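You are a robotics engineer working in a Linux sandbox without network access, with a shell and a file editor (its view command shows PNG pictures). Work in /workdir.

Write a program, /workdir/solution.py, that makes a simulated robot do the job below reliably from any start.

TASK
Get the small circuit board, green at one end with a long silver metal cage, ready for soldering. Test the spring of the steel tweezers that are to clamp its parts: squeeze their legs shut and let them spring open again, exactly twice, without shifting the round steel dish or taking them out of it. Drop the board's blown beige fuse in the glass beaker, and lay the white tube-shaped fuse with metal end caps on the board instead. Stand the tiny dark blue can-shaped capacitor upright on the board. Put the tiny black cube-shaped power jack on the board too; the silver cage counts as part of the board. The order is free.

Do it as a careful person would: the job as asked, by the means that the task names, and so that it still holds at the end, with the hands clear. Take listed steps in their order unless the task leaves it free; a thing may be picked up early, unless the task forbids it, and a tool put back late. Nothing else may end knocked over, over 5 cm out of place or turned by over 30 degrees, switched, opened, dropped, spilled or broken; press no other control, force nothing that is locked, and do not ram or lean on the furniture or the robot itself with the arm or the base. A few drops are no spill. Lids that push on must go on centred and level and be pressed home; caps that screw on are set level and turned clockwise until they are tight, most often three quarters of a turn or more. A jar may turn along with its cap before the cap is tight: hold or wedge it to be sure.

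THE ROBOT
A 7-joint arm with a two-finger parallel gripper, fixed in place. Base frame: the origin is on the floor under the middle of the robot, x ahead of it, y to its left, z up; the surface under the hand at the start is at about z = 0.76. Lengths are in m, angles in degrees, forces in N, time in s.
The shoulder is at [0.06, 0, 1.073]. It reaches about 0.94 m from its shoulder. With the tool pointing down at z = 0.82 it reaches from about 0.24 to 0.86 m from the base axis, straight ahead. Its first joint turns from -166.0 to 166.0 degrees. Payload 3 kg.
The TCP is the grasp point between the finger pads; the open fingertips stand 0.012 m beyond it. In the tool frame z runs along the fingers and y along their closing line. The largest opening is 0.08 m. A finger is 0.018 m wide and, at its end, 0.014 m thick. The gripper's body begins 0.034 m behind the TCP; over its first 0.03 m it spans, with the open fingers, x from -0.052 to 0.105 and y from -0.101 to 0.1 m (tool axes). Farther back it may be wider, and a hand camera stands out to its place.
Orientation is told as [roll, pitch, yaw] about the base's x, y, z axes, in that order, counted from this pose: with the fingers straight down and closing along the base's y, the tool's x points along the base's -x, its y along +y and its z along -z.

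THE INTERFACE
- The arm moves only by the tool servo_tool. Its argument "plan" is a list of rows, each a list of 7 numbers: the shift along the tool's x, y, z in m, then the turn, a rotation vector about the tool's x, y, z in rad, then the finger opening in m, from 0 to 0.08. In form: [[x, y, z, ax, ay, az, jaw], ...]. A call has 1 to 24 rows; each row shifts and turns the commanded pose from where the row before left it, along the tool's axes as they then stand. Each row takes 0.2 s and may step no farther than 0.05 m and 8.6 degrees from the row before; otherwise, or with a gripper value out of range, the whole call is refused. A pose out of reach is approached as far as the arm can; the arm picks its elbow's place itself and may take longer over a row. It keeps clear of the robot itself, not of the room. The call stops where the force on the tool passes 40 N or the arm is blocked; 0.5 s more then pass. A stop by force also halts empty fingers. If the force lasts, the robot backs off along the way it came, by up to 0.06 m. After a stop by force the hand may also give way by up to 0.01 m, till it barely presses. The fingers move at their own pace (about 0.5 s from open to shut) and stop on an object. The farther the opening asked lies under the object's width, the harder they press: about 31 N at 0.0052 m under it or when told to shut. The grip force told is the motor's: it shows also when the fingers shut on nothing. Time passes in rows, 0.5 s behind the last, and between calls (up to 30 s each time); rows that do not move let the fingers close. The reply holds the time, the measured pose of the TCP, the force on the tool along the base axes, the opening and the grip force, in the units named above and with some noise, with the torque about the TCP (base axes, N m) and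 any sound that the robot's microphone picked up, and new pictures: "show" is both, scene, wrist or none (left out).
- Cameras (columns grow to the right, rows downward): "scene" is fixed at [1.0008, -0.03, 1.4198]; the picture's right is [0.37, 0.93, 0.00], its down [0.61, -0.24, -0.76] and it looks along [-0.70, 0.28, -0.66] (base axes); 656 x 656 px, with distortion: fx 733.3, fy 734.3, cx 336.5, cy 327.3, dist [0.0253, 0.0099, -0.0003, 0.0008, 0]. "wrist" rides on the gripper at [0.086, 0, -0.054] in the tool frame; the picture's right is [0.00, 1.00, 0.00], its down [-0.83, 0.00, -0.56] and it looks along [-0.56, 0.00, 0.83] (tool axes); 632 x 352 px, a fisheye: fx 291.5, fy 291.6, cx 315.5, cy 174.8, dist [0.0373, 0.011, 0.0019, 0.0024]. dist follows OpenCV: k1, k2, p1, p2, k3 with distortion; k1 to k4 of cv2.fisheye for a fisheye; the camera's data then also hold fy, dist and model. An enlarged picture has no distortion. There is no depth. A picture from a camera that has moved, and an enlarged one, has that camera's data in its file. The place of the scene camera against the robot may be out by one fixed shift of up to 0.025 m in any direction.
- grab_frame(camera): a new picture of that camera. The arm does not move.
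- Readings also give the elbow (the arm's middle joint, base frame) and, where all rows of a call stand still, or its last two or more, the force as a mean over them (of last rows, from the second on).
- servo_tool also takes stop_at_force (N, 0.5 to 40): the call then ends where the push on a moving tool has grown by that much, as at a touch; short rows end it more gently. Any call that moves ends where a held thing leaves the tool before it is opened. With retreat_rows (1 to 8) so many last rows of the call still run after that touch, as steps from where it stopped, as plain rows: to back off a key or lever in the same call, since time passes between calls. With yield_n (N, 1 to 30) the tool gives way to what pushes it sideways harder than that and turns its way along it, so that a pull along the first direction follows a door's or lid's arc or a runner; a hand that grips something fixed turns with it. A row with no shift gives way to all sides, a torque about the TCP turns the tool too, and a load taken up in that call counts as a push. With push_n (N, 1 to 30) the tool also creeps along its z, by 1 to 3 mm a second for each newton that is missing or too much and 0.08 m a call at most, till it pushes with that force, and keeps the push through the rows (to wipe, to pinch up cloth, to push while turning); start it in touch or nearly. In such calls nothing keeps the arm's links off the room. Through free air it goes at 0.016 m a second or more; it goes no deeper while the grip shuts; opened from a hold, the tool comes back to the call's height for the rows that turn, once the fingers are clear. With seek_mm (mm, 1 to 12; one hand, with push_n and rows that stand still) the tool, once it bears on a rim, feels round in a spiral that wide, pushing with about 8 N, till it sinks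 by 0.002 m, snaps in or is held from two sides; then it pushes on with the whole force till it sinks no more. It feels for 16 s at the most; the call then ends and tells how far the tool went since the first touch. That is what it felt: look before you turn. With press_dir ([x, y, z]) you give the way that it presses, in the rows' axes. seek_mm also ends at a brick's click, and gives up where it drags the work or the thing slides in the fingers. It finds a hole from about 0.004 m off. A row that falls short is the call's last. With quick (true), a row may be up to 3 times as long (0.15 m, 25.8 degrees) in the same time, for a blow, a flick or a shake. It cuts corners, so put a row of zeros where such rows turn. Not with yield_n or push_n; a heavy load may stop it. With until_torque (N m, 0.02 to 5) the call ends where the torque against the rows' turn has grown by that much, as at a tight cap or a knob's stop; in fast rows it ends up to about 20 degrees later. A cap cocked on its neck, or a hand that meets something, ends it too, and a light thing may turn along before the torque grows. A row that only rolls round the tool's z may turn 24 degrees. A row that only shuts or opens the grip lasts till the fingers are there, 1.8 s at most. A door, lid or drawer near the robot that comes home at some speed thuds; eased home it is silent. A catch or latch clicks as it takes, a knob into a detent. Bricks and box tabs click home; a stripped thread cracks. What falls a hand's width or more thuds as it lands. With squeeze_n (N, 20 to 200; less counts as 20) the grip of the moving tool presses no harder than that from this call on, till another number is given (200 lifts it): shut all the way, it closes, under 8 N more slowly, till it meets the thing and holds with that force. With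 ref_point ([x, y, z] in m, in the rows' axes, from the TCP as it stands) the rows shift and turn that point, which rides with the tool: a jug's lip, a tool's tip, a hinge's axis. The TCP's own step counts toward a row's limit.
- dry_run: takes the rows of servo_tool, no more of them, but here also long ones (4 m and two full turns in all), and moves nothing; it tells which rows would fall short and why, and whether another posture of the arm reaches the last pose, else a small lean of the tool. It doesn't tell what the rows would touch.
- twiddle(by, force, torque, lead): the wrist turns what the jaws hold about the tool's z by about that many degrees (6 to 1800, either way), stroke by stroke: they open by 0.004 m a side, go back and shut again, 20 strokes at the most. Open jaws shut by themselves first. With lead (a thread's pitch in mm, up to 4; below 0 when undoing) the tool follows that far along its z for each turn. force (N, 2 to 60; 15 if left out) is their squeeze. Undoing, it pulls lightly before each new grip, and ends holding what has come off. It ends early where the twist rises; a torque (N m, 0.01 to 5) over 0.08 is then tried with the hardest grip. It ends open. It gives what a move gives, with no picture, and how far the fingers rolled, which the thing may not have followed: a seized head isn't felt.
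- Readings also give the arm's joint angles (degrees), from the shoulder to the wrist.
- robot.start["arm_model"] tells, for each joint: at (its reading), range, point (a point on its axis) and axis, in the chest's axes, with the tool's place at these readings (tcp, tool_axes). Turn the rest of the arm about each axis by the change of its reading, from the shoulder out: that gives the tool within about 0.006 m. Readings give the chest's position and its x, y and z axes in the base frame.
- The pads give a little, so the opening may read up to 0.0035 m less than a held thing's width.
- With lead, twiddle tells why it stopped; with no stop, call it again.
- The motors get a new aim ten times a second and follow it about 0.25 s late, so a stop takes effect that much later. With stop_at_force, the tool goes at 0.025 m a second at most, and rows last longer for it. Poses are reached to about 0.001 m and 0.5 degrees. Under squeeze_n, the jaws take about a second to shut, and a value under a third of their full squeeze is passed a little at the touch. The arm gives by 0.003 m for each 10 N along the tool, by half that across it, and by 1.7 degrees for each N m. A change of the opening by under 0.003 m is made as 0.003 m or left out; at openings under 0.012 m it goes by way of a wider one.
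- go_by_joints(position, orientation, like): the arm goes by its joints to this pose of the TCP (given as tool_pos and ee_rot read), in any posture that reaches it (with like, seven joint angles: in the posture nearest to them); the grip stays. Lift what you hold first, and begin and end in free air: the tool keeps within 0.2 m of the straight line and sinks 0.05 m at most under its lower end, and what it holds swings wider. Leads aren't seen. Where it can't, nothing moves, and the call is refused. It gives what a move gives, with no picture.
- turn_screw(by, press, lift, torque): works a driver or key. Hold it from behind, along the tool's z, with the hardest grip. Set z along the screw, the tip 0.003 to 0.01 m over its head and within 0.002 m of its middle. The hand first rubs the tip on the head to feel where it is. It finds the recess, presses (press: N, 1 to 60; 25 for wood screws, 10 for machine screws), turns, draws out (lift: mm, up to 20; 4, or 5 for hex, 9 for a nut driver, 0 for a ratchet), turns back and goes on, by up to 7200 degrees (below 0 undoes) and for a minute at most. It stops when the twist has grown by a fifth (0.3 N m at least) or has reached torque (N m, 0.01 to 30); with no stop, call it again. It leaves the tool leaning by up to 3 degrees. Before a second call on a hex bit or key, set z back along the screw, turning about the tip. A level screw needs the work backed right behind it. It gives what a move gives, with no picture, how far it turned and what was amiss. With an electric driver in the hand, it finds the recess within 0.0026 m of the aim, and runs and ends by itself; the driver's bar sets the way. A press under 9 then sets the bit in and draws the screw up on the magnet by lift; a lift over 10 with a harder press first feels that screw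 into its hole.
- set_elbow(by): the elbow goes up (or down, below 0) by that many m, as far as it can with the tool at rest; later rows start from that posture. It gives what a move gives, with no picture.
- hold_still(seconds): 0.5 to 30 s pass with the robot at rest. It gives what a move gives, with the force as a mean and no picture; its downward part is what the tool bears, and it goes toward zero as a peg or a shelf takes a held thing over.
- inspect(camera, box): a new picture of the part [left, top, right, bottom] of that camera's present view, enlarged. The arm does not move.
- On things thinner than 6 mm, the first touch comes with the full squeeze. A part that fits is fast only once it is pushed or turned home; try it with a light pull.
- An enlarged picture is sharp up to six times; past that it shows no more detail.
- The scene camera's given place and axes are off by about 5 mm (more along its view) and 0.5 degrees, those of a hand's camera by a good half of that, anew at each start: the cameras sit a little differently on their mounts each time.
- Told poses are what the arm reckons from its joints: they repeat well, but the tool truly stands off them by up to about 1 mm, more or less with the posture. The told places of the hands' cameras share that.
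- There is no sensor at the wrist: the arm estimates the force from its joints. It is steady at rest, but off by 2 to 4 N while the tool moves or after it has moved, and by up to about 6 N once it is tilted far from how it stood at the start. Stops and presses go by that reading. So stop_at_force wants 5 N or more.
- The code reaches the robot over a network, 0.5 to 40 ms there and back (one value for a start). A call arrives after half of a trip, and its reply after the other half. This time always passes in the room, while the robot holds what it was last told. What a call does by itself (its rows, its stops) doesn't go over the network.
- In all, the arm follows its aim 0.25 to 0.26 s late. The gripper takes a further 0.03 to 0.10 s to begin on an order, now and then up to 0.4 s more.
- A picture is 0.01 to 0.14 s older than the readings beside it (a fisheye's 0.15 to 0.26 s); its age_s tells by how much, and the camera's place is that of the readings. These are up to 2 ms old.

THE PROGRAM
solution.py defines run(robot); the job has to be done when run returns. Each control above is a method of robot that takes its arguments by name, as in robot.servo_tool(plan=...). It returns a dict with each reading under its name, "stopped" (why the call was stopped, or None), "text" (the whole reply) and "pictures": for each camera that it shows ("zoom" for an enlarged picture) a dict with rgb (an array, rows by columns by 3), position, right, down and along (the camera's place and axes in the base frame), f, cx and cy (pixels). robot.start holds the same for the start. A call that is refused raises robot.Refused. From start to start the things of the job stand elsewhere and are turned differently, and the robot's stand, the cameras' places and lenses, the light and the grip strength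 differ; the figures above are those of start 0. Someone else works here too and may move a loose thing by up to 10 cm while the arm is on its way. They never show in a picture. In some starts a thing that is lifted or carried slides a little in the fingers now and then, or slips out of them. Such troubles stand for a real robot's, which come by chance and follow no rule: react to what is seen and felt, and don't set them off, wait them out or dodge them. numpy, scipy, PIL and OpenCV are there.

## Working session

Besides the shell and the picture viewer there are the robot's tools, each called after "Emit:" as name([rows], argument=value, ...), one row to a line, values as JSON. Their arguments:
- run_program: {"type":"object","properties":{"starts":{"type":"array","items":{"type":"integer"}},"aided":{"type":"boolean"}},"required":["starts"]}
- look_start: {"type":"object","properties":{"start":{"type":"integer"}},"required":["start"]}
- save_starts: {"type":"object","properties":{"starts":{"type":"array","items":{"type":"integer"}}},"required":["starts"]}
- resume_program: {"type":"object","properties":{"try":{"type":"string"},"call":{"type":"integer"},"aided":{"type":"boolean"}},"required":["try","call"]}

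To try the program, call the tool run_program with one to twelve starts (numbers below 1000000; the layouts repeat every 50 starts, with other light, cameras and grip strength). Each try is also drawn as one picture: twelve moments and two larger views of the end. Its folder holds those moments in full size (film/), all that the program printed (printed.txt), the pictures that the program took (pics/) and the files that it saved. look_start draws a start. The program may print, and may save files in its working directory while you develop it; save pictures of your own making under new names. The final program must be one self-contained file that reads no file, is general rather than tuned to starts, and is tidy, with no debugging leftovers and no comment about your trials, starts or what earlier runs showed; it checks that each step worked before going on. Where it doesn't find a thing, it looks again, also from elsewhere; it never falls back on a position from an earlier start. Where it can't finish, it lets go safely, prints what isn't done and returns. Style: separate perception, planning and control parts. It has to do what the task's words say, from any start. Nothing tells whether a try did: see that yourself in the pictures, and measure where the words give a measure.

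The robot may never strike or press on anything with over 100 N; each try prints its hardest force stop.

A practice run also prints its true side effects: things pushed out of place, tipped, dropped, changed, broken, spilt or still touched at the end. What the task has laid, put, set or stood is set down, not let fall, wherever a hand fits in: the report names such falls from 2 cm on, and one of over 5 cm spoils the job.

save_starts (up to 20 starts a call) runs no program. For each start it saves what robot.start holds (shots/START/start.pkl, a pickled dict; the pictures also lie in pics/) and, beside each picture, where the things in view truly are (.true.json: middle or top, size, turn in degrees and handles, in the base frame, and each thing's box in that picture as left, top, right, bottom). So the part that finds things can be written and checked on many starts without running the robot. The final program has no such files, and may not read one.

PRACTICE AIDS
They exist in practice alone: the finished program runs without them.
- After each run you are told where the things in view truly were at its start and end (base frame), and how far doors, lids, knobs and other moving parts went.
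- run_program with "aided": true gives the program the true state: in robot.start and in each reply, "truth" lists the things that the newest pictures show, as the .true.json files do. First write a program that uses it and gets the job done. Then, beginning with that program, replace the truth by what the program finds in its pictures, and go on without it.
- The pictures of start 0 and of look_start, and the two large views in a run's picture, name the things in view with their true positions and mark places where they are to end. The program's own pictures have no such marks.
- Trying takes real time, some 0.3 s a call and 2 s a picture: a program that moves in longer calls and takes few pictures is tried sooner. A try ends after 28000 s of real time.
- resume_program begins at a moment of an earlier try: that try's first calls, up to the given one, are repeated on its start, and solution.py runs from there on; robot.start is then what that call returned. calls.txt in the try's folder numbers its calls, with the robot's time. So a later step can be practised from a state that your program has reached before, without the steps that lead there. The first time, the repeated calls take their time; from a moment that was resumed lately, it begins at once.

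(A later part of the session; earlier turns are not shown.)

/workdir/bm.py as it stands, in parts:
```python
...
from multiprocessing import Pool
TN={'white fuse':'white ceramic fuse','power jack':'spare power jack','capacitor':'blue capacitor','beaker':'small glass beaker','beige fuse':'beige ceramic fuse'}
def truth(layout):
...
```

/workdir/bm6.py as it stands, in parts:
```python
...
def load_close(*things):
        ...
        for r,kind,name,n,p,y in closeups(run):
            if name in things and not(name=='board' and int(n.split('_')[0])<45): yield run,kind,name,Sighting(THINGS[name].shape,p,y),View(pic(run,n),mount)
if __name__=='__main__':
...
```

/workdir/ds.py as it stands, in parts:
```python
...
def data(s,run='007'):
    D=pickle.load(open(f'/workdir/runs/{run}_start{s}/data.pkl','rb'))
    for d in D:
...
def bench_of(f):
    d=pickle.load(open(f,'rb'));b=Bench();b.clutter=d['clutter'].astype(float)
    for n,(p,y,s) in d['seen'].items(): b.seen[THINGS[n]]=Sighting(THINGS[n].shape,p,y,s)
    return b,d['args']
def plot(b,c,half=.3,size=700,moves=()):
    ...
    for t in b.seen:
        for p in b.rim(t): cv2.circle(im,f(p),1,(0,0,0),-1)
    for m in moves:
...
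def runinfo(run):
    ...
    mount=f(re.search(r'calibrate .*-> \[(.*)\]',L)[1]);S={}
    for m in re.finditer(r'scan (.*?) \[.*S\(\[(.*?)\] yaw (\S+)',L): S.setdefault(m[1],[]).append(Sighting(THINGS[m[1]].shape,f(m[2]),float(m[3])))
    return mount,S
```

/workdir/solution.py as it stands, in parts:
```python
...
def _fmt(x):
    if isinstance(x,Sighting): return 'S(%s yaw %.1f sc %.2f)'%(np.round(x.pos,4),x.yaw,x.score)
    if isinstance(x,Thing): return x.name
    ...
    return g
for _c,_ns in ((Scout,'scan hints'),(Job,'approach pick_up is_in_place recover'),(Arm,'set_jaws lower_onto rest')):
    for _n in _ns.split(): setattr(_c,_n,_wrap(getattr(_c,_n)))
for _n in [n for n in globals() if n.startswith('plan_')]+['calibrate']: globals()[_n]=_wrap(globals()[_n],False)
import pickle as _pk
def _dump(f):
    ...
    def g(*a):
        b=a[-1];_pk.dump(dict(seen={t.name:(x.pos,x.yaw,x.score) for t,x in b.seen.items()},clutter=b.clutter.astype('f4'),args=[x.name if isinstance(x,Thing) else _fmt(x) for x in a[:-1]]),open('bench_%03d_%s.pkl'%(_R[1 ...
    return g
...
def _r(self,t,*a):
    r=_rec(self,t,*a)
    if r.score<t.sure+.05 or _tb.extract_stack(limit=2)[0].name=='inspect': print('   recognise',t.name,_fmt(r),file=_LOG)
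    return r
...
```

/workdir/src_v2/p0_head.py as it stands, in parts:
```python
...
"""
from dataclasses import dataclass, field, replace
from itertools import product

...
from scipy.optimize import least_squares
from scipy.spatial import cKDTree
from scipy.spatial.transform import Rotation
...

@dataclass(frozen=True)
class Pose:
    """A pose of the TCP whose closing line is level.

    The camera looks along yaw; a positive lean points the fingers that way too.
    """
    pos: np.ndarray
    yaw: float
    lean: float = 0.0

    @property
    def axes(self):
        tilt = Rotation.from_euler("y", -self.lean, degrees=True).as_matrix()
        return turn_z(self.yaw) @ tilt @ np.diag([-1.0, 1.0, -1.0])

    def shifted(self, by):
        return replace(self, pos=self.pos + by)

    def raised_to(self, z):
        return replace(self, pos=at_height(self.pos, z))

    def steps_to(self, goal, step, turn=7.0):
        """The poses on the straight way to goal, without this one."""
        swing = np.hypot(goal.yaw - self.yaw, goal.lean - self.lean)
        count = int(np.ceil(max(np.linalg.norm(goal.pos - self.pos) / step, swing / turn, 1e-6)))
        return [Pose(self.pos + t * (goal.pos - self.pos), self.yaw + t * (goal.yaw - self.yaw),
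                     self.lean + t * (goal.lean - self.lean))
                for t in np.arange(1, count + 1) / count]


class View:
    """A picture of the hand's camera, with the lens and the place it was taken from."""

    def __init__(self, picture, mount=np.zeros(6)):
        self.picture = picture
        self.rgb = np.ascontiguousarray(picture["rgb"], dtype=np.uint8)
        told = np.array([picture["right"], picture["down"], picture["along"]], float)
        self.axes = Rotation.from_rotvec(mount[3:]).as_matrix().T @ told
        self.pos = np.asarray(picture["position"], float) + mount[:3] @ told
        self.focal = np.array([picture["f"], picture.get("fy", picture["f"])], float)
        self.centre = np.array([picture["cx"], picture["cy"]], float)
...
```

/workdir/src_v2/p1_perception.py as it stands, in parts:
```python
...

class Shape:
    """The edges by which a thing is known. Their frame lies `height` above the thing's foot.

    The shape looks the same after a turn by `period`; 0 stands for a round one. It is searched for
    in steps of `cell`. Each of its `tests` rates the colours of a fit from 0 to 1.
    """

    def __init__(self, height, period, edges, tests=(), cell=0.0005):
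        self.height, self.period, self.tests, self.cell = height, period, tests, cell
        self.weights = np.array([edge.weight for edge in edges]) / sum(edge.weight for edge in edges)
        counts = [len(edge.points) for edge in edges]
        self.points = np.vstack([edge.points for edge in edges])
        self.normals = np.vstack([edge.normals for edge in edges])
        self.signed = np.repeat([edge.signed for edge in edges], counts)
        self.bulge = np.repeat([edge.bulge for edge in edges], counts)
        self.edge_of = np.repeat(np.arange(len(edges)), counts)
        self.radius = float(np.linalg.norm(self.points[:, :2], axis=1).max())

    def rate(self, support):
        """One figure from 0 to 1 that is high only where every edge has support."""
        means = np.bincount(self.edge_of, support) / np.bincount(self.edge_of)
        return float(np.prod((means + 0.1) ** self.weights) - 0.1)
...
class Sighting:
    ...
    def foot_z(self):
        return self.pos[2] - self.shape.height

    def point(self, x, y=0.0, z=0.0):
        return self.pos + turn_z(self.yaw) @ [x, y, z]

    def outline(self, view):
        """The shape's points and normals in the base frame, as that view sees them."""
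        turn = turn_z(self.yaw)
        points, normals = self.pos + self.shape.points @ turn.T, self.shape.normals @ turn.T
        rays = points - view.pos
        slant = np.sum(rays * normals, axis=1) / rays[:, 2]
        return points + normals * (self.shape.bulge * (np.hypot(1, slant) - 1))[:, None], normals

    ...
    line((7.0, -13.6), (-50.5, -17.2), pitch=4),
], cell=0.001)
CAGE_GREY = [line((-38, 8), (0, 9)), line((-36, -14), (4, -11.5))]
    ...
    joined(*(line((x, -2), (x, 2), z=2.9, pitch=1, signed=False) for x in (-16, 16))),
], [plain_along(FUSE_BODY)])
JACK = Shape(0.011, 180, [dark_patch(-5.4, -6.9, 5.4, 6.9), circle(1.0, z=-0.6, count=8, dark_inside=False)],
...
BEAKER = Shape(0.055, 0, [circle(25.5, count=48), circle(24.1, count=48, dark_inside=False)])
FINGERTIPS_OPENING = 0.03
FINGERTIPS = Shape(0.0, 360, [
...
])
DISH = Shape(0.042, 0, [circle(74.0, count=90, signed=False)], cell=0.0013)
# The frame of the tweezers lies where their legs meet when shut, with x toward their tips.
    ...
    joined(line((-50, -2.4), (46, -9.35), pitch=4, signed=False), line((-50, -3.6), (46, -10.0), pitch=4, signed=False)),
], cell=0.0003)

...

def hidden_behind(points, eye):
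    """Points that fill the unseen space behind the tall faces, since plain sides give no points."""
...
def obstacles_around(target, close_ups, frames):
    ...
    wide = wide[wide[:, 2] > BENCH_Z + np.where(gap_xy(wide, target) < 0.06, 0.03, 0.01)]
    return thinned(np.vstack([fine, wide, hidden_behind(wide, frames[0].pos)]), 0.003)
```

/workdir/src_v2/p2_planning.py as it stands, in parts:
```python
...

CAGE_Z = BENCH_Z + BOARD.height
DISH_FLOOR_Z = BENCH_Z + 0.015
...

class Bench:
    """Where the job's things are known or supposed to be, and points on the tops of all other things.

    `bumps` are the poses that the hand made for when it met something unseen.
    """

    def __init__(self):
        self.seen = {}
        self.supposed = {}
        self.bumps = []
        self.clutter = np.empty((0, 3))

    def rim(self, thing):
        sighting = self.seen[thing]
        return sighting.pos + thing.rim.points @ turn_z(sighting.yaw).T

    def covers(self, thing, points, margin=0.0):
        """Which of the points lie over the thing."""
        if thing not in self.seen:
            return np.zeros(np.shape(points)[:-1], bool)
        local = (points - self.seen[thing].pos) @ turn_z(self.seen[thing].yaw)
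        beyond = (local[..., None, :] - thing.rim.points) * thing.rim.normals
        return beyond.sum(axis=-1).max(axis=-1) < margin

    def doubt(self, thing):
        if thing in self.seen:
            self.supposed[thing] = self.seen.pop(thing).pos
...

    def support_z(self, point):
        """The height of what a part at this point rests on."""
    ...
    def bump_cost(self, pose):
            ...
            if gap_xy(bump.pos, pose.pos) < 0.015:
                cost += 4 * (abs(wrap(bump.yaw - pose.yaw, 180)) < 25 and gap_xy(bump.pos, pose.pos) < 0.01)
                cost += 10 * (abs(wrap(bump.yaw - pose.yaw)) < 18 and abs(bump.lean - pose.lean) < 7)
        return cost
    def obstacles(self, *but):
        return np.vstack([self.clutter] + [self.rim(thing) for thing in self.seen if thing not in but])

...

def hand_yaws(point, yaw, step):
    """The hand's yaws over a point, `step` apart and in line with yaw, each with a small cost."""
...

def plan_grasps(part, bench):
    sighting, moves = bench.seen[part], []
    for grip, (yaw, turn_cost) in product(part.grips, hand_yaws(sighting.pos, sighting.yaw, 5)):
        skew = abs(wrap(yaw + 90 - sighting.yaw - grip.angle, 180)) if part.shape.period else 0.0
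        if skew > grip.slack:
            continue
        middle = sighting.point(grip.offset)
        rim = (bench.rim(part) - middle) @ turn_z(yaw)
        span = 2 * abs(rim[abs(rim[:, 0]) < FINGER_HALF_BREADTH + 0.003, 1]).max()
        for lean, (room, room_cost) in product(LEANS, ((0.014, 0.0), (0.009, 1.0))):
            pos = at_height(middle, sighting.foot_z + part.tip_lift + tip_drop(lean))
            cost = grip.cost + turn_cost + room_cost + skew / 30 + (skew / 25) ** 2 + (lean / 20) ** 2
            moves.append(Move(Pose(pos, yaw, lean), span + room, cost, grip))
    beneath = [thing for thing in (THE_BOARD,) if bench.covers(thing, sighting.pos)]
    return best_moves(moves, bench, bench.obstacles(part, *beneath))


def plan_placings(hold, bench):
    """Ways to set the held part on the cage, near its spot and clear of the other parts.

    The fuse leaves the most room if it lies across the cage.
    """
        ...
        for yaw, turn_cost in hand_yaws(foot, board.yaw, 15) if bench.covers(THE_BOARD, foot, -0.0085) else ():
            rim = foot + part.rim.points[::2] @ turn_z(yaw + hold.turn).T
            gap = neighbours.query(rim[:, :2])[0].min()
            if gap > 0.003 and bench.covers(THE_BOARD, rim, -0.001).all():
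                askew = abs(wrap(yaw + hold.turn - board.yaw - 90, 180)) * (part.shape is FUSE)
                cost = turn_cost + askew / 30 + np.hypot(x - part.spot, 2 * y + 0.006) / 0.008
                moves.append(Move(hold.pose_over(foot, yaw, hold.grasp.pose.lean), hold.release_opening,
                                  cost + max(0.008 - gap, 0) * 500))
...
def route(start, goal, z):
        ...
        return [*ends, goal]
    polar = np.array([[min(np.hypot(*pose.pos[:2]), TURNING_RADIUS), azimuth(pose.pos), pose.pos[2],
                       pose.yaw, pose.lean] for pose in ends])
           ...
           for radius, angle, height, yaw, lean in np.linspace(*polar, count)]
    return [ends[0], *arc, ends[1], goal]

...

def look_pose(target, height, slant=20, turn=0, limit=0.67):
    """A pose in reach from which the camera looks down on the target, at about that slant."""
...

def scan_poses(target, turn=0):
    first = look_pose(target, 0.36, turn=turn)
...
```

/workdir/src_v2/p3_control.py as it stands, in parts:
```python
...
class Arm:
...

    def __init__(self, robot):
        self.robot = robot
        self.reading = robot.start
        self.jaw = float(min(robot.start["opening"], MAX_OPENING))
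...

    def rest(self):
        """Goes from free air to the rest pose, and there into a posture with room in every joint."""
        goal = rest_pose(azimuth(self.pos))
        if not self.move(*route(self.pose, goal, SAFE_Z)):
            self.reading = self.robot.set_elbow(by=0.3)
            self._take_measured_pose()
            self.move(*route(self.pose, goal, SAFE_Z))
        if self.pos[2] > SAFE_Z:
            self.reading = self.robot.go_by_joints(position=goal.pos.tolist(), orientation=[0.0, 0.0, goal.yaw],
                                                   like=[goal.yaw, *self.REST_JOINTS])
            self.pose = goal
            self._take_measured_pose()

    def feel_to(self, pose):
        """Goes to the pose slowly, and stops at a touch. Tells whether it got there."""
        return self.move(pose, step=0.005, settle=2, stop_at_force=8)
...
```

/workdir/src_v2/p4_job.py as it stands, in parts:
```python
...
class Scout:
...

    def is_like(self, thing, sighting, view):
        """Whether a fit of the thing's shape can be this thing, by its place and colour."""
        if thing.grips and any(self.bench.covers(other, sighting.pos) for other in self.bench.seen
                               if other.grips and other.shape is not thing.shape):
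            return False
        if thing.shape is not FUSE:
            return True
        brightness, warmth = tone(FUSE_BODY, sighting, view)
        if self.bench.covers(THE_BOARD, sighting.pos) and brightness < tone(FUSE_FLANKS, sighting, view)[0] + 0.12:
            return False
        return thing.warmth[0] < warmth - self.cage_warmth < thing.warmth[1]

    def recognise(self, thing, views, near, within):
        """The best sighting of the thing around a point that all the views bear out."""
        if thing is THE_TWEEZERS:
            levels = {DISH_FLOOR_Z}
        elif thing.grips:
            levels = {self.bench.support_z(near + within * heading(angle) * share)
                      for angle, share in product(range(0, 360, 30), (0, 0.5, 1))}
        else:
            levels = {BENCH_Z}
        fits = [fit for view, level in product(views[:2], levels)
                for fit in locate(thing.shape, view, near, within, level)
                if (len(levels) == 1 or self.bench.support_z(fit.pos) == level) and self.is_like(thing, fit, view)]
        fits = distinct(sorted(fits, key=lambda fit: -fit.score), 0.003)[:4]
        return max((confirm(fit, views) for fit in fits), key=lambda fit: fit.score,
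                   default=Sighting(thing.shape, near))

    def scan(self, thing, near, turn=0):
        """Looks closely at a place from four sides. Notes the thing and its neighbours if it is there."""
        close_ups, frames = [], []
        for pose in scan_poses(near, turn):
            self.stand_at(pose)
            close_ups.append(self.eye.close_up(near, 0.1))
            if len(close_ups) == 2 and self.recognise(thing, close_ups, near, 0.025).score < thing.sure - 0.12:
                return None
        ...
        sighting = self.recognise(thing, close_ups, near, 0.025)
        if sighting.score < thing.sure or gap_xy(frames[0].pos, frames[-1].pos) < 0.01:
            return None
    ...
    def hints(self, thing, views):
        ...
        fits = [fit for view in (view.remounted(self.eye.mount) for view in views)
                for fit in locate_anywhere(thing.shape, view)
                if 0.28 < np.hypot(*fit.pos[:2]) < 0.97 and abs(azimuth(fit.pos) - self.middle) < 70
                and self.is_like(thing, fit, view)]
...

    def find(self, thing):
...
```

View /workdir/v/a.png

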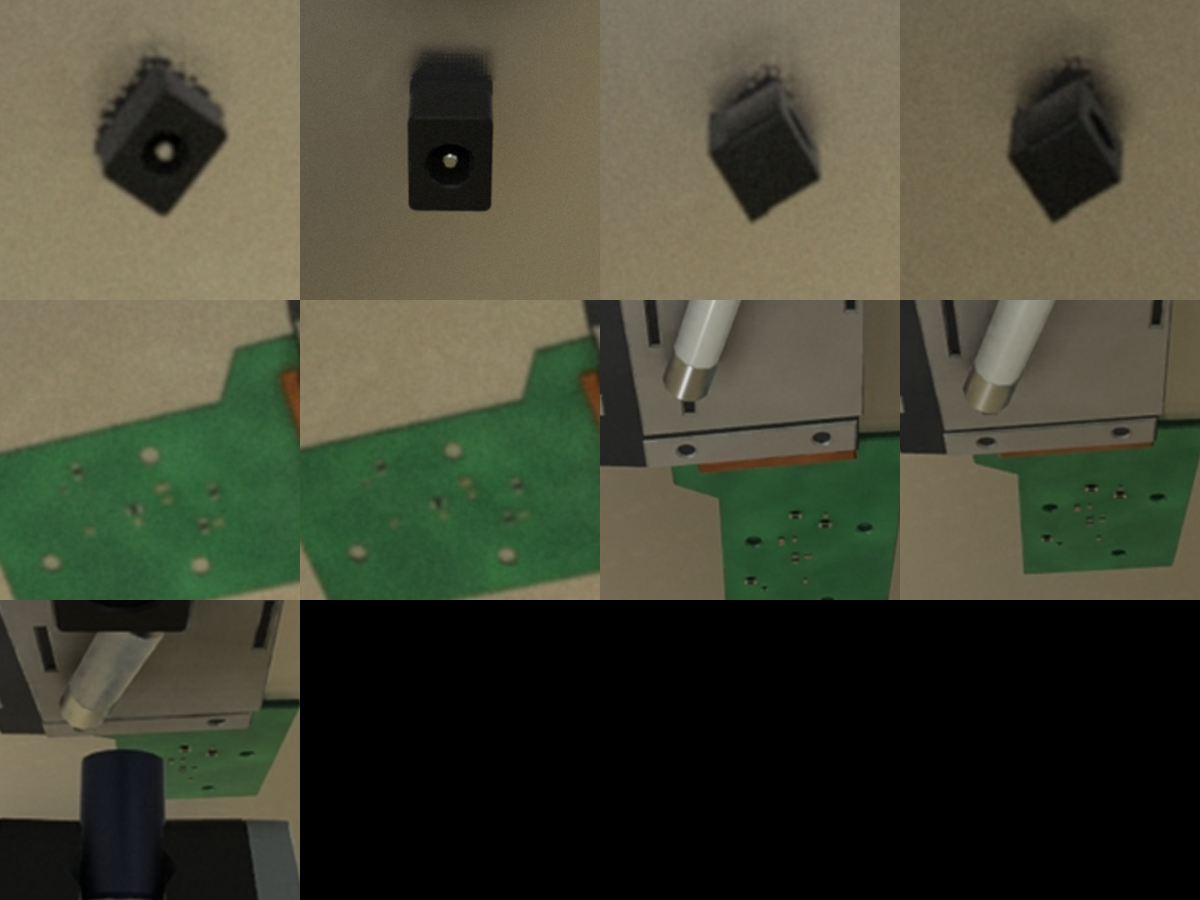

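```bash
cd /workdir; python - <<'E'
from edit import *
# ---------- perception: shapes carry their rim and threshold
between(1,'class Shape:','    def rate(self','''class Shape:
    """The edges by which a thing is known. Their frame lies `height` above the thing's foot.

    The shape looks the same after a turn by `period`; 0 stands for a round one. `rim` is the outline
    of its top. It is searched for in steps of `cell`, and a fit counts from the score `sure` on.
    Each of its `tests` rates the colours of a fit from 0 to 1.
    """

    def __init__(self, height, period, edges, rim=None, sure=0.5, tests=(), cell=0.0005):
        self.height, self.period, self.rim = height, period, rim
        self.sure, self.tests, self.cell = sure, tests, cell
        self.weights = np.array([edge.weight for edge in edges]) / sum(edge.weight for edge in edges)
        counts = [len(edge.points) for edge in edges]
        self.points = np.vstack([edge.points for edge in edges])
        self.normals = np.vstack([edge.normals for edge in edges])
        self.signed = np.repeat([edge.signed for edge in edges], counts)
        self.bulge = np.repeat([edge.bulge for edge in edges], counts)
        self.edge_of = np.repeat(np.arange(len(edges)), counts)
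        self.radius = float(np.linalg.norm(self.points[:, :2], axis=1).max())

''')
sub(1,'''        return self.pos[2] - self.shape.height

''','''        return self.pos[2] - self.shape.height

    @property
    def certainty(self):
        """1 or more for a fit that counts."""
        return self.score / self.shape.sure

    @property
    def rim(self):
        return self.pos + self.shape.rim.points @ turn_z(self.yaw).T

''')
sub(1,'], cell=0.001)','], rim=dark_patch(-61, -23, 15, 15, pitch=3), cell=0.001)')
between(1,'], [plain_along(FUSE_BODY)])','FINGERTIPS_OPENING = ','''], rim=dark_patch(-16, -3.2, 16, 3.2, z=3.2), sure=0.59, tests=[plain_along(FUSE_BODY)])
JACK = Shape(0.011, 180, [dark_patch(-5.4, -6.9, 5.4, 6.9), circle(1.0, z=-0.6, count=8, dark_inside=False)],
             rim=dark_patch(-5.6, -7.1, 5.6, 7.1), sure=0.68, tests=[plain_along([dark_patch(-4.1, -5.2, 4.1, 5.2)])])
CAPACITOR = Shape(0.016, 0, [circle(4.9, z=-0.6, weight=0.25), circle(3.8, dark_inside=False)],
                  rim=circle(5, z=5), sure=0.6, tests=[has_blue_sleeve])
BEAKER = Shape(0.055, 0, [circle(25.5, count=48), circle(24.1, count=48, dark_inside=False)],
               rim=circle(26, count=48), sure=0.6)
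''')
sub(1,'signed=False)], cell=0.0013)','signed=False)], rim=circle(75, count=120), cell=0.0013)')
sub(1,'], cell=0.0003)','], rim=line((-66, 0), (47, 0)), cell=0.0003)')
# phantom clutter
sub(0,'from scipy.spatial import cKDTree','from scipy.sparse.csgraph import connected_components\nfrom scipy.spatial import cKDTree')
sub(1,'''def hidden_behind(''','''def without_strays(points):
    """Leaves out the few points that hang in the air on their own, which are mismatches."""
    if not len(points):
        return points
    tree = cKDTree(points)
    groups = connected_components(tree.sparse_distance_matrix(tree, 0.012), directed=False)[1]
    return points[(np.bincount(groups)[groups] >= 6) | (points[:, 2] < BENCH_Z + 0.03)]


def hidden_behind(''')
sub(1,'''    return thinned(np.vstack([fine, wide, hidden_behind(wide, frames[0].pos)]), 0.003)''',
'''    tops = without_strays(thinned(np.vstack([fine, wide]), 0.003))
    return np.vstack([tops, hidden_behind(tops, frames[0].pos)])''')
E
grep -n "hidden_behind" -A12 src/p1_perception.py | head -30; cat t8.py
```

```text
447:def hidden_behind(points, eye):
448-    """Points that fill the unseen space behind the tall faces, since plain sides give no points."""
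449-    tall = thinned(points[points[:, 2] > BENCH_Z + 0.07], 0.008)
450-    filling = [np.empty((0, 3))]
451-    for point in tall:
452-        face = tall[gap_xy(tall, point) < 0.05, :2]
453-        if len(face) > 5:
454-            inward = at_height(np.linalg.eigh(np.cov(face.T))[1][:, 0], 0.0)
455-            inward *= np.sign(inward @ (point - eye))
456-            filling.append(point + np.arange(0.01, 0.13, 0.01)[:, None] * inward)
457-    return thinned(np.vstack(filling), 0.008)
458-
459-
--
466:    return np.vstack([tops, hidden_behind(tops, frames[0].pos)])
from ds import *
import sys
ims=[]
for f in sys.argv[1:]:
    b,a=bench_of(f);t=THINGS[a[0]];G=plan_grasps(t,b);print(f,[(round(g.pose.yaw),g.pose.lean,round(g.opening,3),round(g.cost,1),g.grip.angle) for g in G])
    ims.append(plot(b,b.seen[t].pos,.22,600,G[:1]))
show('a',tile(ims,2))
```

```bash
cd /workdir; grep -H -B4 -A3 "passed" runs/01[456]_start*/log.txt | grep -v follow | cut -c1-260 | sed 's/runs\///' | head -70; python --version
```

```text
014_start67/log.txt-203 approach power jack . -> M([0.3485 0.1123 0.775 ] yaw 28 lean 0 open 0.0252 cost 0.05 0)
014_start67/log.txt-204 lower_onto P([0.3485 0.1123 0.775 ] 28 0) -> 0.0001
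014_start67/log.txt:205 servo_tool !! stopped in row 1: the force on the tool passed its limit at 40 N (the readings are from after the stop); the commanded pose is now the measured one [0.3484, 0.1127, 0.7754] 0.0103 []
014_start67/log.txt-205 set_jaws 0.0000 -> 0.0103
014_start67/log.txt-206 pick_up power jack -> None
014_start67/log.txt-206 plan_placings H(power jack [-0.      0.     -0.0154]) . -> [M([0.2765 0.455  0.7814] yaw 135 lean -0 open 0.0210 cost 0.38 ), M([0.2765 0.455  0.7814] yaw -45 lean -0 open 0.0210 cost 0.52 )]
--
016_start62/log.txt-134 approach beige fuse . -> M([0.4557 0.3507 0.7807] yaw 145 lean 20 open 0.0243 cost 9.69 90)
016_start62/log.txt-135 lower_onto P([0.4557 0.3507 0.7807] 145 20) -> 0.0010
016_start62/log.txt:136 servo_tool !! stopped in row 1: the force on the tool passed its limit at 40 N (the readings are from after the stop); the commanded pose is now the measured one [0.4563, 0.3504, 0.7817] 0.0046 []
016_start62/log.txt-136 set_jaws 0.0000 -> 0.0046
016_start62/log.txt-137 pick_up beige fuse -> None
016_start62/log.txt-137 plan_drops H(beige fuse [ 0.013   0.     -0.0157]) . -> [M([0.2749 0.4059 0.832 ] yaw 60 lean 0 open 0.0163 cost 0.02 ), M([0.2722 0.4079 0.832 ] yaw 45 lean 0 open 0.0163 cost 0.05 )]
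Python 3.13.15
```

```bash
cd /workdir; python - <<'E'
from edit import *
sub(0,'from itertools import product','from heapq import heappop, heappush\nfrom itertools import islice, product')
between(2,'@dataclass(frozen=True)\nclass Grip','CAGE_Z = ','''@dataclass(frozen=True)
class Grip:
    """A way to hold a thing: the closing line's angle in its frame, and its width along that line.

    Jaws that close up to `slack` degrees off that line turn the thing into it. They close `offset`
    from its middle, along its x, with their tips `tip_lift` above its foot or higher by up to `play`.
    A grip that stands a lying thing up takes it at the first of its `righting` leans, and sets it
    down at the second.
    """
    angle: float
    width: float
    slack: float
    tip_lift: float
    cost: float = 0.0
    offset: float = 0.0
    play: float = 0.003
    righting: tuple = None


GRIPS = {
    FUSE: [Grip(0, FUSE_LENGTH, 8, 0.001, cost=3.0),
           *(Grip(90, FUSE_WIDTH, 45, 0.001, cost=abs(offset) * 250, offset=offset, play=0.002)
             for offset in (-0.013, -0.007, 0.0, 0.007, 0.013))],
    JACK: [Grip(0, 0.011, 30, 0.003), Grip(90, 0.014, 25, 0.003, cost=0.2)],
    CAPACITOR: [Grip(0, 0.01, 180, 0.006)],
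}


@dataclass(frozen=True)
class Thing:
    """A thing of the job. It has the first of its shapes, or another once it has fallen over.

    A part belongs at `spot` along the board. The two fuses are told apart by their `warmth`,
    which is the range of how much redder they are than the cage.
    """
    name: str
    shapes: tuple
    spot: float = 0.0
    warmth: tuple = None


THE_BOARD = Thing("board", (BOARD,))
THE_DISH = Thing("dish", (DISH,))
THE_TWEEZERS = Thing("tweezers", (TWEEZERS,))
THE_BEAKER = Thing("beaker", (BEAKER,))
OLD_FUSE = Thing("beige fuse", (FUSE,), warmth=(0.04, 0.6))
NEW_FUSE = Thing("white fuse", (FUSE,), -0.022, warmth=(-0.35, 0.04))
THE_JACK = Thing("power jack", (JACK,), -0.047)
THE_CAPACITOR = Thing("capacitor", (CAPACITOR,), 0.002)
PARTS = (OLD_FUSE, NEW_FUSE, THE_JACK, THE_CAPACITOR)

''')
between(2,'class Bench:','    def doubt(','''class Bench:
    """Where the job's things are known or supposed to be, and points on the tops of all other things.

    `handled` are the parts that the hand has been at, and `bumps` the poses that it made for when it
    met something unseen.
    """

    def __init__(self):
        self.seen = {}
        self.supposed = {}
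        self.handled = set()
        self.bumps = []
        self.clutter = np.empty((0, 3))

    def shapes_of(self, thing):
        return thing.shapes if thing in self.handled else thing.shapes[:1]

    def covers(self, thing, points, margin=0.0):
        """Which of the points lie over the thing."""
        if thing not in self.seen:
            return np.zeros(np.shape(points)[:-1], bool)
        sighting = self.seen[thing]
        local, rim = (points - sighting.pos) @ turn_z(sighting.yaw), sighting.shape.rim
        return ((local[..., None, :] - rim.points) * rim.normals).sum(axis=-1).max(axis=-1) < margin

''')
sub(2,'''    def support_z(self''','''    def forget_clutter(self, point):
        self.clutter = self.clutter[gap_xy(self.clutter, point) > 0.15]

    def support_z(self''')
sub(2,'''                cost += 4 * (abs(wrap(bump.yaw - pose.yaw, 180)) < 25 and gap_xy(bump.pos, pose.pos) < 0.01)
''','''                cost += 4 * max(1 - (wrap(bump.yaw - pose.yaw, 180) / 60) ** 2, 0) * (gap_xy(bump.pos, pose.pos) < 0.01)
''')
sub(2,'[self.rim(thing) for thing in self.seen if thing not in but]','[self.seen[thing].rim for thing in self.seen if thing not in but]')
between(2,'@dataclass(frozen=True)\nclass Hold','def hand_yaws','''@dataclass(frozen=True)
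class Hold:
    """A part in the hand, and the move that took it.

    With the hand at `lean`, the part is as it should be set down. Its shape, its foot's place and
    its turn are told for that lean, in the hand's level frame.
    """
    part: Thing
    grasp: Move
    lean: float
    shape: Shape
    foot: np.ndarray
    turn: float

    @classmethod
    def taken(cls, part, sighting, grasp):
        grip, pose = grasp.grip, grasp.pose
        facing = np.sign(heading(sighting.yaw) @ heading(pose.yaw))
        if not grip.righting:
            foot = np.array([-facing * grip.offset, 0.0, sighting.foot_z - pose.pos[2]])
            return cls(part, grasp, pose.lean, sighting.shape, foot, 90 - grip.angle)
        lean, upright = grip.righting[1], part.shapes[0]
        bottom = [-facing * (grip.offset + upright.height / 2), 0.0, sighting.pos[2] - pose.pos[2]]
        foot = Rotation.from_euler("y", pose.lean - lean, degrees=True).apply(bottom)
        return cls(part, grasp, lean, upright, foot, 0.0)

    @property
    def release_opening(self):
        return self.grasp.grip.width + 0.01

    def pose_over(self, point, yaw, lean):
        """The pose that puts the part's foot at the point."""
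        return Pose(point - turn_z(yaw) @ self.foot, yaw, lean)

    def foot_at(self, pose):
        return pose.pos + turn_z(pose.yaw) @ self.foot


def best_moves(moves, bench, obstacles):
    """The moves that are in reach and have room, the cheapest first once crowding and bumps are counted in."""
    if not moves:
        return
    solid = columns(obstacles, moves[len(moves) // 2].pose.pos)
    queue = sorted((move.cost + bench.bump_cost(move.pose), False, i) for i, move in enumerate(moves))
    while queue:
        cost, is_final, i = heappop(queue)
        move = moves[i]
        if is_final:
            yield replace(move, cost=cost)
        elif in_reach(move.pose) and in_reach(move.backed_off(0.1), 0.71):
            boxes = HAND + finger_boxes(move.opening)
            crowded = crowding(move.pose, boxes, solid) + crowding(move.backed_off(0.1), boxes, solid) / 2
            if crowded < 25:
                heappush(queue, (cost + crowded, True, i))


''')
between(2,'def plan_grasps','def plan_placings','''def plan_grasps(part, bench):
    sighting, moves = bench.seen[part], []
    for grip, (yaw, turn_cost) in product(GRIPS[sighting.shape], hand_yaws(sighting.pos, sighting.yaw, 5)):
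        skew = abs(wrap(yaw + 90 - sighting.yaw - grip.angle, 360 if grip.righting else 180))
        if not sighting.shape.period:
            skew = 0.0
        if skew > grip.slack:
            continue
        middle = sighting.point(grip.offset)
        rim = (sighting.rim - middle) @ turn_z(yaw)
        span = 2 * abs(rim[abs(rim[:, 0]) < FINGER_HALF_BREADTH + 0.003, 1]).max()
        leans = [(grip.righting[0], 0.0)] if grip.righting else [(lean, (lean / 20) ** 2) for lean in LEANS]
        for (lean, lean_cost), (room, room_cost) in product(leans, ((0.014, 0.0), (0.009, 1.0))):
            pos = at_height(middle, sighting.foot_z + grip.tip_lift + tip_drop(lean))
            cost = grip.cost + turn_cost + lean_cost + room_cost + skew / 30 + (skew / 25) ** 2
            moves.append(Move(Pose(pos, yaw, lean), span + room, cost, grip))
    beneath = [thing for thing in (THE_BOARD,) if bench.covers(thing, sighting.pos)]
    return best_moves(moves, bench, bench.obstacles(part, *beneath))


''')
sub(2,'rim = foot + part.rim.points[::2]','rim = foot + hold.shape.rim.points[::2]')
sub(2,'(part.shape is FUSE)','(hold.shape is FUSE)')
sub(2,'hold.pose_over(foot, yaw, hold.grasp.pose.lean)','hold.pose_over(foot, yaw, hold.lean)')
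between(2,'    polar = np.array([[min(','    return [ends[0], *arc','''    polar = np.array([[min(np.hypot(*pose.pos[:2]), TURNING_RADIUS), azimuth(pose.pos), pose.pos[2], pose.yaw]
                      for pose in ends])
    count = 2 + int(max(abs(polar[1, 1] - polar[0, 1]) / 15, abs(goal.yaw - start.yaw) / 60))
    arc = [Pose(radius * heading(angle) + up(height), yaw) for radius, angle, height, yaw in np.linspace(*polar, count)]
''')
between(2,'def look_pose','def scan_poses','''def look_pose(target, height, slant=20, turn=0, limit=0.665):
    """A pose in reach from which the camera looks down on the target, at about that slant."""
    yaw = azimuth(target) + turn
    ways = sorted(product(range(8, 50, 2), np.arange(0, 0.25, 0.02)), key=lambda way: abs(way[0] - slant) + 200 * way[1])
    for slant, inward in ways:
        aside = heading(yaw) * height * np.tan(np.radians(slant)) + heading(azimuth(target)) * inward
        pose = camera_pose(at_height(target, BENCH_Z + height) - aside, yaw)
        if in_reach(pose, limit) and np.hypot(*pose.pos[:2]) > 0.32:
            break
    return pose


''')
# ---------- control
between(3,'    def rest(self):','    def feel_to','''    def rest(self):
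        """Goes from free air to the rest pose, and there into a posture with room in every joint."""
        goal = self.rest_pose
        if not self.move(*route(self.pose, goal, SAFE_Z)):
            self.reading = self.robot.set_elbow(by=0.3)
            self._take_measured_pose()
            self.move(*route(self.pose, goal, SAFE_Z))
        if self.pos[2] > SAFE_Z:
            with suppress(self.robot.Refused):
                self.reading = self.robot.go_by_joints(position=goal.pos.tolist(), orientation=[0.0, 0.0, goal.yaw],
                                                       like=[goal.yaw, *self.REST_JOINTS])
                self.pose = goal
            self._take_measured_pose()

''')
sub(3,'''    def __init__(self, robot):
        self.robot = robot
        self.reading''','''    def __init__(self, robot, rest_pose):
        self.robot = robot
        self.rest_pose = rest_pose
        self.reading''')
sub(0,'from dataclasses import dataclass, field, replace','from contextlib import suppress\nfrom dataclasses import dataclass, replace')
E
grep -n "rest" runs/016_start62/log.txt | head; sed -n '/^53[0-9]/,/^56[0-9]/p' runs/016_start62/joints.txt | head -20;  grep -n "no way" runs/016_start62/log.txt | head -3 | cut -c1-150
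```

```text
144:393 rest RAISED Refused('it found no way there; nothing moved') Traceback (most recent call last):
148:  File "solution.py", line 1036, in rest
164:399 rest -> None
186:486 rest RAISED Refused('it found no way there; nothing moved') Traceback (most recent call last):
190:  File "solution.py", line 1036, in rest
207:503 rest -> None
264:683 rest -> None
266:694 rest RAISED Refused('it found no way there; nothing moved') Traceback (most recent call last):
270:  File "solution.py", line 1036, in rest
286:700 rest -> None
531 servo_tool [0.65 0.44 1.07] [39, 37, -2, 66, 1, 78, 5]
534 servo_tool [0.68 0.37 1.07] [33, 34, -3, 71, 2, 76, -2]
538 servo_tool [0.68 0.37 1.07] [33, 34, -3, 71, 2, 76, -2]
539 servo_tool [0.65 0.41 0.88] [45, 36, -10, 106, -5, 14, 22]
541 servo_tool [0.67 0.42 0.83] [43, 44, -9, 100, -4, 12, 22]
543 servo_tool [0.69 0.42 0.79] [42, 52, -8, 92, -4, 12, 21]
544 servo_tool [0.69 0.42 0.78] [42, 53, -9, 92, -4, 12, 22]
545 servo_tool [0.69 0.42 0.78] [42, 53, -9, 92, -4, 12, 22]
546 servo_tool [0.67 0.42 0.83] [43, 44, -9, 100, -4, 12, 22]
548 servo_tool [0.44 0.31 0.89] [44, 8, 5, 148, 64, -3, -60]
550 servo_tool [0.45 0.33 0.84] [35, 22, 16, 132, 102, -7, -100]
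552 servo_tool [0.47 0.34 0.8 ] [48, 30, 1, 124, 116, -2, -112]
554 servo_tool [0.47 0.34 0.79] [51, 31, -2, 123, 119, -1, -115]
555 servo_tool [0.47 0.34 0.79] [51, 31, -2, 123, 119, -1, -115]
556 servo_tool [0.46 0.33 0.81] [43, 26, 7, 128, 108, -5, -106]
557 servo_tool [0.44 0.31 0.89] [45, 8, 4, 148, 61, -2, -57]
558 servo_tool [0.46 0.33 0.98] [48, 2, -8, 132, 0, 46, 4]
560 servo_tool [0.47 0.33 0.98] [44, 3, -6, 130, 0, 47, -67]
144:393 rest RAISED Refused('it found no way there; nothing moved') Traceback (most recent call last):
161:Refused: it found no way there; nothing moved
186:486 rest RAISED Refused('it found no way there; nothing moved') Traceback (most recent call last):
```

```bash
cd /workdir; python - <<'E'
from edit import *
between(4,'    def is_like(self','    def scan(self','''    def is_like(self, thing, sighting, view):
        """Whether a fit of one of the thing's shapes can be this thing, by its place and colour."""
        bench = self.bench
        if thing not in PARTS:
            return True
        on_board = bench.covers(THE_BOARD, sighting.pos)
        if on_board and thing is not OLD_FUSE and thing not in bench.handled:
            return False
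        if any(bench.covers(other, sighting.pos) for other in PARTS if sighting.shape not in other.shapes):
            return False
        if sighting.shape is not FUSE:
            return True
        brightness, warmth = tone(FUSE_BODY, sighting, view)
        if on_board and brightness < tone(FUSE_FLANKS, sighting, view)[0] + 0.12:
            return False
        return thing.warmth[0] < warmth - self.cage_warmth < thing.warmth[1]

    def recognise(self, thing, views, near, within):
        """The best sighting of the thing around a point that all the views bear out."""
        bench, found = self.bench, [Sighting(thing.shapes[0], near)]
        if thing in PARTS:
            levels = {bench.support_z(near + within * heading(angle) * share)
                      for angle, share in product(range(0, 360, 30), (0, 0.5, 1))}
        else:
            levels = {DISH_FLOOR_Z if thing is THE_TWEEZERS else BENCH_Z}
        for shape in bench.shapes_of(thing):
            fits = [fit for view, level in product(views[:2], levels) for fit in locate(shape, view, near, within, level)
                    if (len(levels) == 1 or bench.support_z(fit.pos) == level) and self.is_like(thing, fit, view)]
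            found += [confirm(fit, views) for fit in distinct(sorted(fits, key=lambda fit: -fit.score), 0.003)[:4]]
        return max(found, key=lambda fit: fit.certainty)

''')
sub(4,'self.recognise(thing, close_ups, near, 0.025).score < thing.sure - 0.12','self.recognise(thing, close_ups, near, 0.025).certainty < 0.8')
sub(4,'if sighting.score < thing.sure or gap_xy','if sighting.certainty < 1 or gap_xy')
sub(4,'''                for fit in locate_anywhere(thing.shape, view)
''','''                for shape in self.bench.shapes_of(thing) for fit in locate_anywhere(shape, view)
''')
between(4,'    def find(self, thing):\n        """Looks where','    def view_of','''    def find(self, thing, turn=0):
        """Scans one likely place after the other until the thing is found."""
        self.bench.doubt(thing)
        tried = {}
        for places, turn in self.places_to_look(thing, turn):
            in_vain = tried.setdefault(turn, [])
            for place in [place for place in places if all(gap_xy(place, other) > 0.01 for other in in_vain)][:3]:
                sighting = self.scan(thing, place, turn)
                if sighting:
                    return sighting
                in_vain.append(place)
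        raise NotFound(f"the {thing.name} is nowhere to be seen")

    def places_to_look(self, thing, turn):
        """Where the thing should be, then around there, then all over the bench, then from elsewhere."""
        near = self.bench.supposed.get(thing)
        places = self.hints(thing, self.overviews) if near is None else [near]
        yield places, turn
        if places:
            yield self.hints(thing, self.look_around(places[0])), 0
        self.survey()
        yield self.hints(thing, self.overviews), 0
        self.survey(second_round=True)
        places = self.hints(thing, self.overviews)
        yield from ((places, turn) for turn in (80, -70, 0))

''')
sub(4,'if now.score < thing.sure + 0.1:','if now.certainty < 1.17:')
sub(4,'if now.score < 0.8 * thing.sure or abs(now.yaw - before.yaw) > 12 or gap_xy(now.pos, before.pos) > 0.003:','if now.certainty < 0.8 or abs(now.yaw - before.yaw) > 12 or gap_xy(now.pos, before.pos) > 0.004:')
sub(4,'self.view_of(thing)).score > 0.45 * thing.sure','self.view_of(thing)).certainty > 0.45')
sub(4,'sighting if sighting.score > 0.9 * part.sure else None','sighting if sighting.certainty > 0.9 else None')
between(4,'class Job:','    def run(self):','''class Job:
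    ATTEMPTS = 5

    def __init__(self, robot):
        scene = View(robot.start["pictures"]["scene"])
        middle = azimuth(scene.on_plane(scene.centre, BENCH_Z))
        self.robot = robot
        self.arm = Arm(robot, rest_pose(middle))
        self.bench = Bench()
        self.scout = Scout(self.arm, Eye(robot, self.arm), self.bench, middle)
        self.hold = None
        self.squeezes = 0
        self.tweezers_sprang_back = False
        self.slipped = set()
        self.undone = list(PARTS)

''')
between(4,'    def recover(self):','    def get_bearings','''    def recover(self):
        """Gets the hand free and empty. What it holds goes back to where it was picked up."""
        arm, hold = self.arm, self.hold
        if hold and self.still_holds():
            self.back_out()
            if arm.move(*self.way_to(hold.grasp)):
                arm.feel_to(hold.grasp.backed_off(0.0))
                arm.lower_onto(hold.grasp.pose.shifted(up(-0.003)))
        if hold:
            self.bench.supposed[hold.part] = arm.pos
            if not self.still_holds():
                self.slipped.add(hold.part)
            arm.set_jaws(hold.grasp.opening)
        self.hold = None
        self.back_out()

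    def back_out(self):
        pose, z = self.arm.pose, BENCH_Z + 0.1 if self.hold else SAFE_Z
        if pose.pos[2] < z:
            clear = pose.shifted(up(0.003) - 0.05 * pose.axes[:, 2])
            self.arm.move(pose.shifted(up(0.003)), clear, clear.raised_to(max(clear.pos[2], z)), step=0.02)

    def withdraw(self):
        self.scout.stand_at(self.arm.rest_pose)

''')
between(4,'    def find(self, thing):\n        if thing is THE_BOARD','    def way_to','''    def find(self, thing, turn=0):
        if thing is THE_BOARD:
            self.find_board(turn)
        elif thing is THE_TWEEZERS:
            dish = self.scout.find(THE_DISH, turn)
            if not any(self.scout.scan(THE_TWEEZERS, dish.pos, turn) for turn in (0, 70, -70)):
                raise Setback("the tweezers are not to be seen in the dish")
        else:
            self.scout.find(thing, turn)

    def find_board(self, turn):
        """Finds the board. The parts on it are taken to have gone where it has."""
        seen = self.bench.seen
        before = seen.get(THE_BOARD)
        riders = [part for part in PARTS if part in seen and self.bench.covers(THE_BOARD, seen[part].pos)]
        after = self.scout.find(THE_BOARD, turn)
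        for part in riders:
            seen[part] = carried_along(seen[part], before, after)

    def choose(self, thing, plan):
        """The best move of the plan that the arm can make. If there is none, the place is scanned anew."""
        for turn in (70, -70, None):
            if self.arm.is_twisted:
                self.arm.rest()
            for move in islice(plan(), 40):
                if self.arm.can_reach(*self.way_to(move), move.pose):
                    return move
            if turn:
                self.bench.forget_clutter(self.bench.seen[thing].pos)
                self.find(thing, turn)
        raise Setback(f"the hand has no free way to the {thing.name}")

    def approach(self, thing, plan):
        """Brings the hand close over a thing, with more looks at it on the way. Gives the move to make there."""
        arm, scout, bench = self.arm, self.scout, self.bench
        doubted = None
        for _ in range(4):
            move = self.choose(thing, plan)
            if not self.hold:
                arm.set_jaws(move.opening)
            arm.go(*self.way_to(move), settle=STILL_ROWS)
            trusted = doubted is not None and gap_xy(doubted.pos, bench.seen[thing].pos) < 0.002
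            for distance in (0.045, 0.0):
                self.check_hold()
                now = scout.glance(thing) or (bench.seen[thing] if trusted else None)
                if now is None:
                    break
                move = replace(move, pose=carried_along(move.pose, bench.seen[thing], now))
                bench.seen[thing] = now
                if not arm.feel_to(move.backed_off(distance)):
                    self.check_hold()
                    bench.bumps.append(move.pose)
                    raise Setback(f"the hand met something on its way to the {thing.name}")
            else:
                if not self.hold or trusted or scout.is_still_there(thing):
                    return move
            print(f"Lost sight of the {thing.name}; looking again.")
            doubted = bench.seen[thing]
            self.back_out()
            self.find(thing)
        raise Setback(f"the {thing.name} does not stay in sight")

''')
sub(4,'''        if self.arm.lower_onto(pose) > play:
''','''        if self.arm.lower_onto(pose) > play:
            self.check_hold()
''')
sub(4,'''        if bench.covers(home, bench.seen[part].pos):
            return
''','''        if self.is_at_home(part) and (home is THE_BEAKER or part not in self.slipped):
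            return
''')
sub(4,'''        self.settle_at(move.pose, move.grip.play)
''','''        self.bench.handled.add(part)
        self.settle_at(move.pose, move.grip.play)
''')
sub(4,'''        self.bench.doubt(part)
        arm.go(move.backed_off(0.0), move.backed_off(0.05)''','''        self.bench.doubt(part)
        self.slipped.discard(part)
        arm.go(move.backed_off(0.0), move.backed_off(0.05)''')
sub(4,'[part for part in self.PARTS if not self.is_in_place(part)]','[part for part in PARTS if not self.is_in_place(part)]')
sub(4,'''        return sighting is not None and bench.covers(home, sighting.pos)
''','''        return sighting is not None and self.is_at_home(part)

    def is_at_home(self, part):
        sighting = self.bench.seen[part]
        return self.bench.covers(home_of(part), sighting.pos) and not GRIPS[sighting.shape][0].righting
''')
# dev tail
sub(5,"return 'S(%s yaw %.1f sc %.2f)'%(np.round(x.pos,4),x.yaw,x.score)","return 'S(%s yaw %.1f sc %.2f)%s'%(np.round(x.pos,4),x.yaw,x.score,''.join(' '+n for n in ('JACK_ON_SIDE','JACK_ON_END','CAPACITOR_LYING') if globals().get(n) is x.shape))")
sub(5,"'approach pick_up is_in_place recover'","'choose approach pick_up is_in_place recover'")
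sub(5,"for _n in [n for n in globals() if n.startswith('plan_')]+['calibrate']:","for _n in ['calibrate']:")
sub(5,"if r.score<t.sure+.05 or","if r.certainty<1.08 or")
sub(5,"(x.pos,x.yaw,x.score) for t,x","(x.pos,x.yaw,x.score,t.shapes.index(x.shape)) for t,x")
E
python - <<'E'
s=open('/workdir/ds.py').read()
s=s.replace("for n,(p,y,s) in d['seen'].items(): b.seen[THINGS[n]]=Sighting(THINGS[n].shape,p,y,s)","for n,(p,y,s,*k) in d['seen'].items(): b.seen[THINGS[n]]=Sighting(THINGS[n].shapes[k[0] if k else 0],p,y,s)")
s=s.replace("b.rim(t)","b.seen[t].rim").replace("THINGS[m[1]].shape,","THINGS[m[1]].shapes[0],")
open('/workdir/ds.py','w').write(s)
E
sed -i 's/THINGS\[name\]\.shape,/THINGS[name].shapes[0],/' bm6.py; sed -i 's/G=plan_grasps(t,b)/G=list(islice(plan_grasps(t,b),6))/' t8.py
./build.sh dev; python -m pyflakes solution.py 2>/dev/null | head; python t8.py runs/016_start62/bench_126_plan_grasps.pkl runs/016_start62/bench_166_plan_grasps.pkl; grep -n "\.shape\b\|\.sure\|\.grips\|\.rim\b" src/p2_planning.py src/p4_job.py
```

```text
1652 solution.py
runs/016_start62/bench_126_plan_grasps.pkl [(145, 20, np.float64(0.024), np.float64(9.7), 90), (-35, -20, np.float64(0.024), np.float64(9.9), 90), (-40, -20, np.float64(0.022), np.float64(9.9), 90), (135, 20, np.float64(0.02), np.float64(10.0), 90), (145, 25, np.float64(0.024), np.float64(10.2), 90), (-35, -30, np.float64(0.024), np.float64(10.3), 90)]
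runs/016_start62/bench_166_plan_grasps.pkl [(63, 10, np.float64(0.046), np.float64(9.6), 0), (103, 20, np.float64(0.046), np.float64(10.0), 90), (103, 25, np.float64(0.046), np.float64(10.6), 90), (63, 10, np.float64(0.041), np.float64(10.6), 0), (103, 20, np.float64(0.041), np.float64(11.0), 90), (103, 25, np.float64(0.041), np.float64(11.6), 90)]
src/p2_planning.py:87:            return np.zeros(np.shape(points)[:-1], bool)
src/p2_planning.py:89:        local, rim = (points - sighting.pos) @ turn_z(sighting.yaw), sighting.shape.rim
src/p2_planning.py:126:        return np.vstack([self.clutter] + [self.seen[thing].rim for thing in self.seen if thing not in but])
src/p2_planning.py:221:            return cls(part, grasp, pose.lean, sighting.shape, foot, 90 - grip.angle)
src/p2_planning.py:267:    for grip, (yaw, turn_cost) in product(GRIPS[sighting.shape], hand_yaws(sighting.pos, sighting.yaw, 5)):
src/p2_planning.py:269:        if not sighting.shape.period:
src/p2_planning.py:274:        rim = (sighting.rim - middle) @ turn_z(yaw)
src/p2_planning.py:296:            rim = foot + hold.shape.rim.points[::2] @ turn_z(yaw + hold.turn).T
src/p2_planning.py:299:                askew = abs(wrap(yaw + hold.turn - board.yaw - 90, 180)) * (hold.shape is FUSE)
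src/p4_job.py:61:        if any(bench.covers(other, sighting.pos) for other in PARTS if sighting.shape not in other.shapes):
src/p4_job.py:63:        if sighting.shape is not FUSE:
src/p4_job.py:148:        return self.eye.close_up(middle, min(sighting.shape.radius + 0.025, 0.06))
src/p4_job.py:441:        return self.bench.covers(home_of(part), sighting.pos) and not GRIPS[sighting.shape][0].righting
```

```bash
cd /workdir; cat > tail_collect.py <<'E'


import pickle as _pk2
def run(robot):
    job=Job(_Spy(robot));arm,scout,bench=job.arm,job.scout,job.bench;job.get_bearings();job.find(THE_BOARD);D=[]
    rng=np.random.default_rng(int(robot.start['pictures']['scene']['rgb'].sum()))
    def truth(part):
        r=robot.grab_frame(camera='wrist')
        return [t for t in r['truth'] if part.name.split()[-1] in t['name'] and ('spare' in t['name'] or 'blue cap' in t['name'])]
    for part in (THE_CAPACITOR,THE_JACK):
        job.find(part);p0=bench.seen[part].pos
        if part is THE_JACK and rng.random()<.6: GRIPS[JACK]=GRIPS[JACK][1:]
        job.pick_up(part)
        onb=part is THE_CAPACITOR and rng.random()<.4
        p=bench.seen[THE_BOARD].point(-.02) if onb else p0
        yaw=azimuth(p)+rng.choice([-1,1])*rng.uniform(60,90) if np.hypot(*p[:2])<.6 else azimuth(p)+180-rng.uniform(0,60)
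        lean=-rng.uniform(55,65)
        g=Pose(at_height(p,.80),yaw,lean)
        ok=arm.move(*route(arm.pose,g.shifted(up(.1)),SAFE_Z));arm.feel_to(g);arm.set_jaws(.04);robot.hold_still(seconds=2);job.hold=None;job.back_out();arm.set_jaws(.08)
        V=scout.look_around(p);T=truth(part);print(part.name,onb,ok,T)
        if not T: continue
        T=T[0];c=np.array(T.get('middle') or T.get('top'))
        def add(kind,v): D.append(dict(part=part.name,kind=kind,truth=T,mount=scout.eye.mount,pic={k:(np.array(x) if k=='rgb' else x) for k,x in v.picture.items()}))
        for v in V: add('around',v)
        for turn in (0,80):
            for pose in scan_poses(c,turn): scout.stand_at(pose);add('scan',scout.eye.close_up(c,.1))
        for turn in (0,70): scout.stand_at(look_pose(c,.27,20,turn));add('inspect',scout.eye.close_up(c,.05))
        for turn,lean in ((0,0),(90,22),(-60,22)):
            m=Move(Pose(at_height(c,c[2]+.01),azimuth(c)+turn,lean),.025);scout.stand_at(m.backed_off(.1));add('glance',scout.eye.close_up(c,.035));job.back_out()
    for d in D: d['pic']['rgb']=cv2.imencode('.png',d['pic']['rgb'])[1]
    _pk2.dump(D,open('data.pkl','wb'))
E
./build.sh dev tail_collect.py; python - <<'E'
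from bm import *
for l in range(20):
    T=truth(l)
    print(l,[(n[:12],np.round(np.hypot(*(T[n].get('middle') or T[n].get('top'))[:2]),2)) for n in ('blue capacitor','spare power jack') if n in T], [ (round(min(gap_xy(np.array(T[n].get('middle') or T[n].get('top')),np.array(t.get('middle') or t.get('top')))-max(t['size'][:2])/2 for k,t in T.items() if k!=n and t['size'][2]>.03 and max(t['size'])<.5),2)) for n in ('blue capacitor','spare power jack') if n in T])
print(T['blue capacitor'])
E
```

```text
1683 solution.pyTraceback (most recent call last):
  File "<stdin>", line 4, in <module>
TypeError: 'NoneType' object is not subscriptable
```

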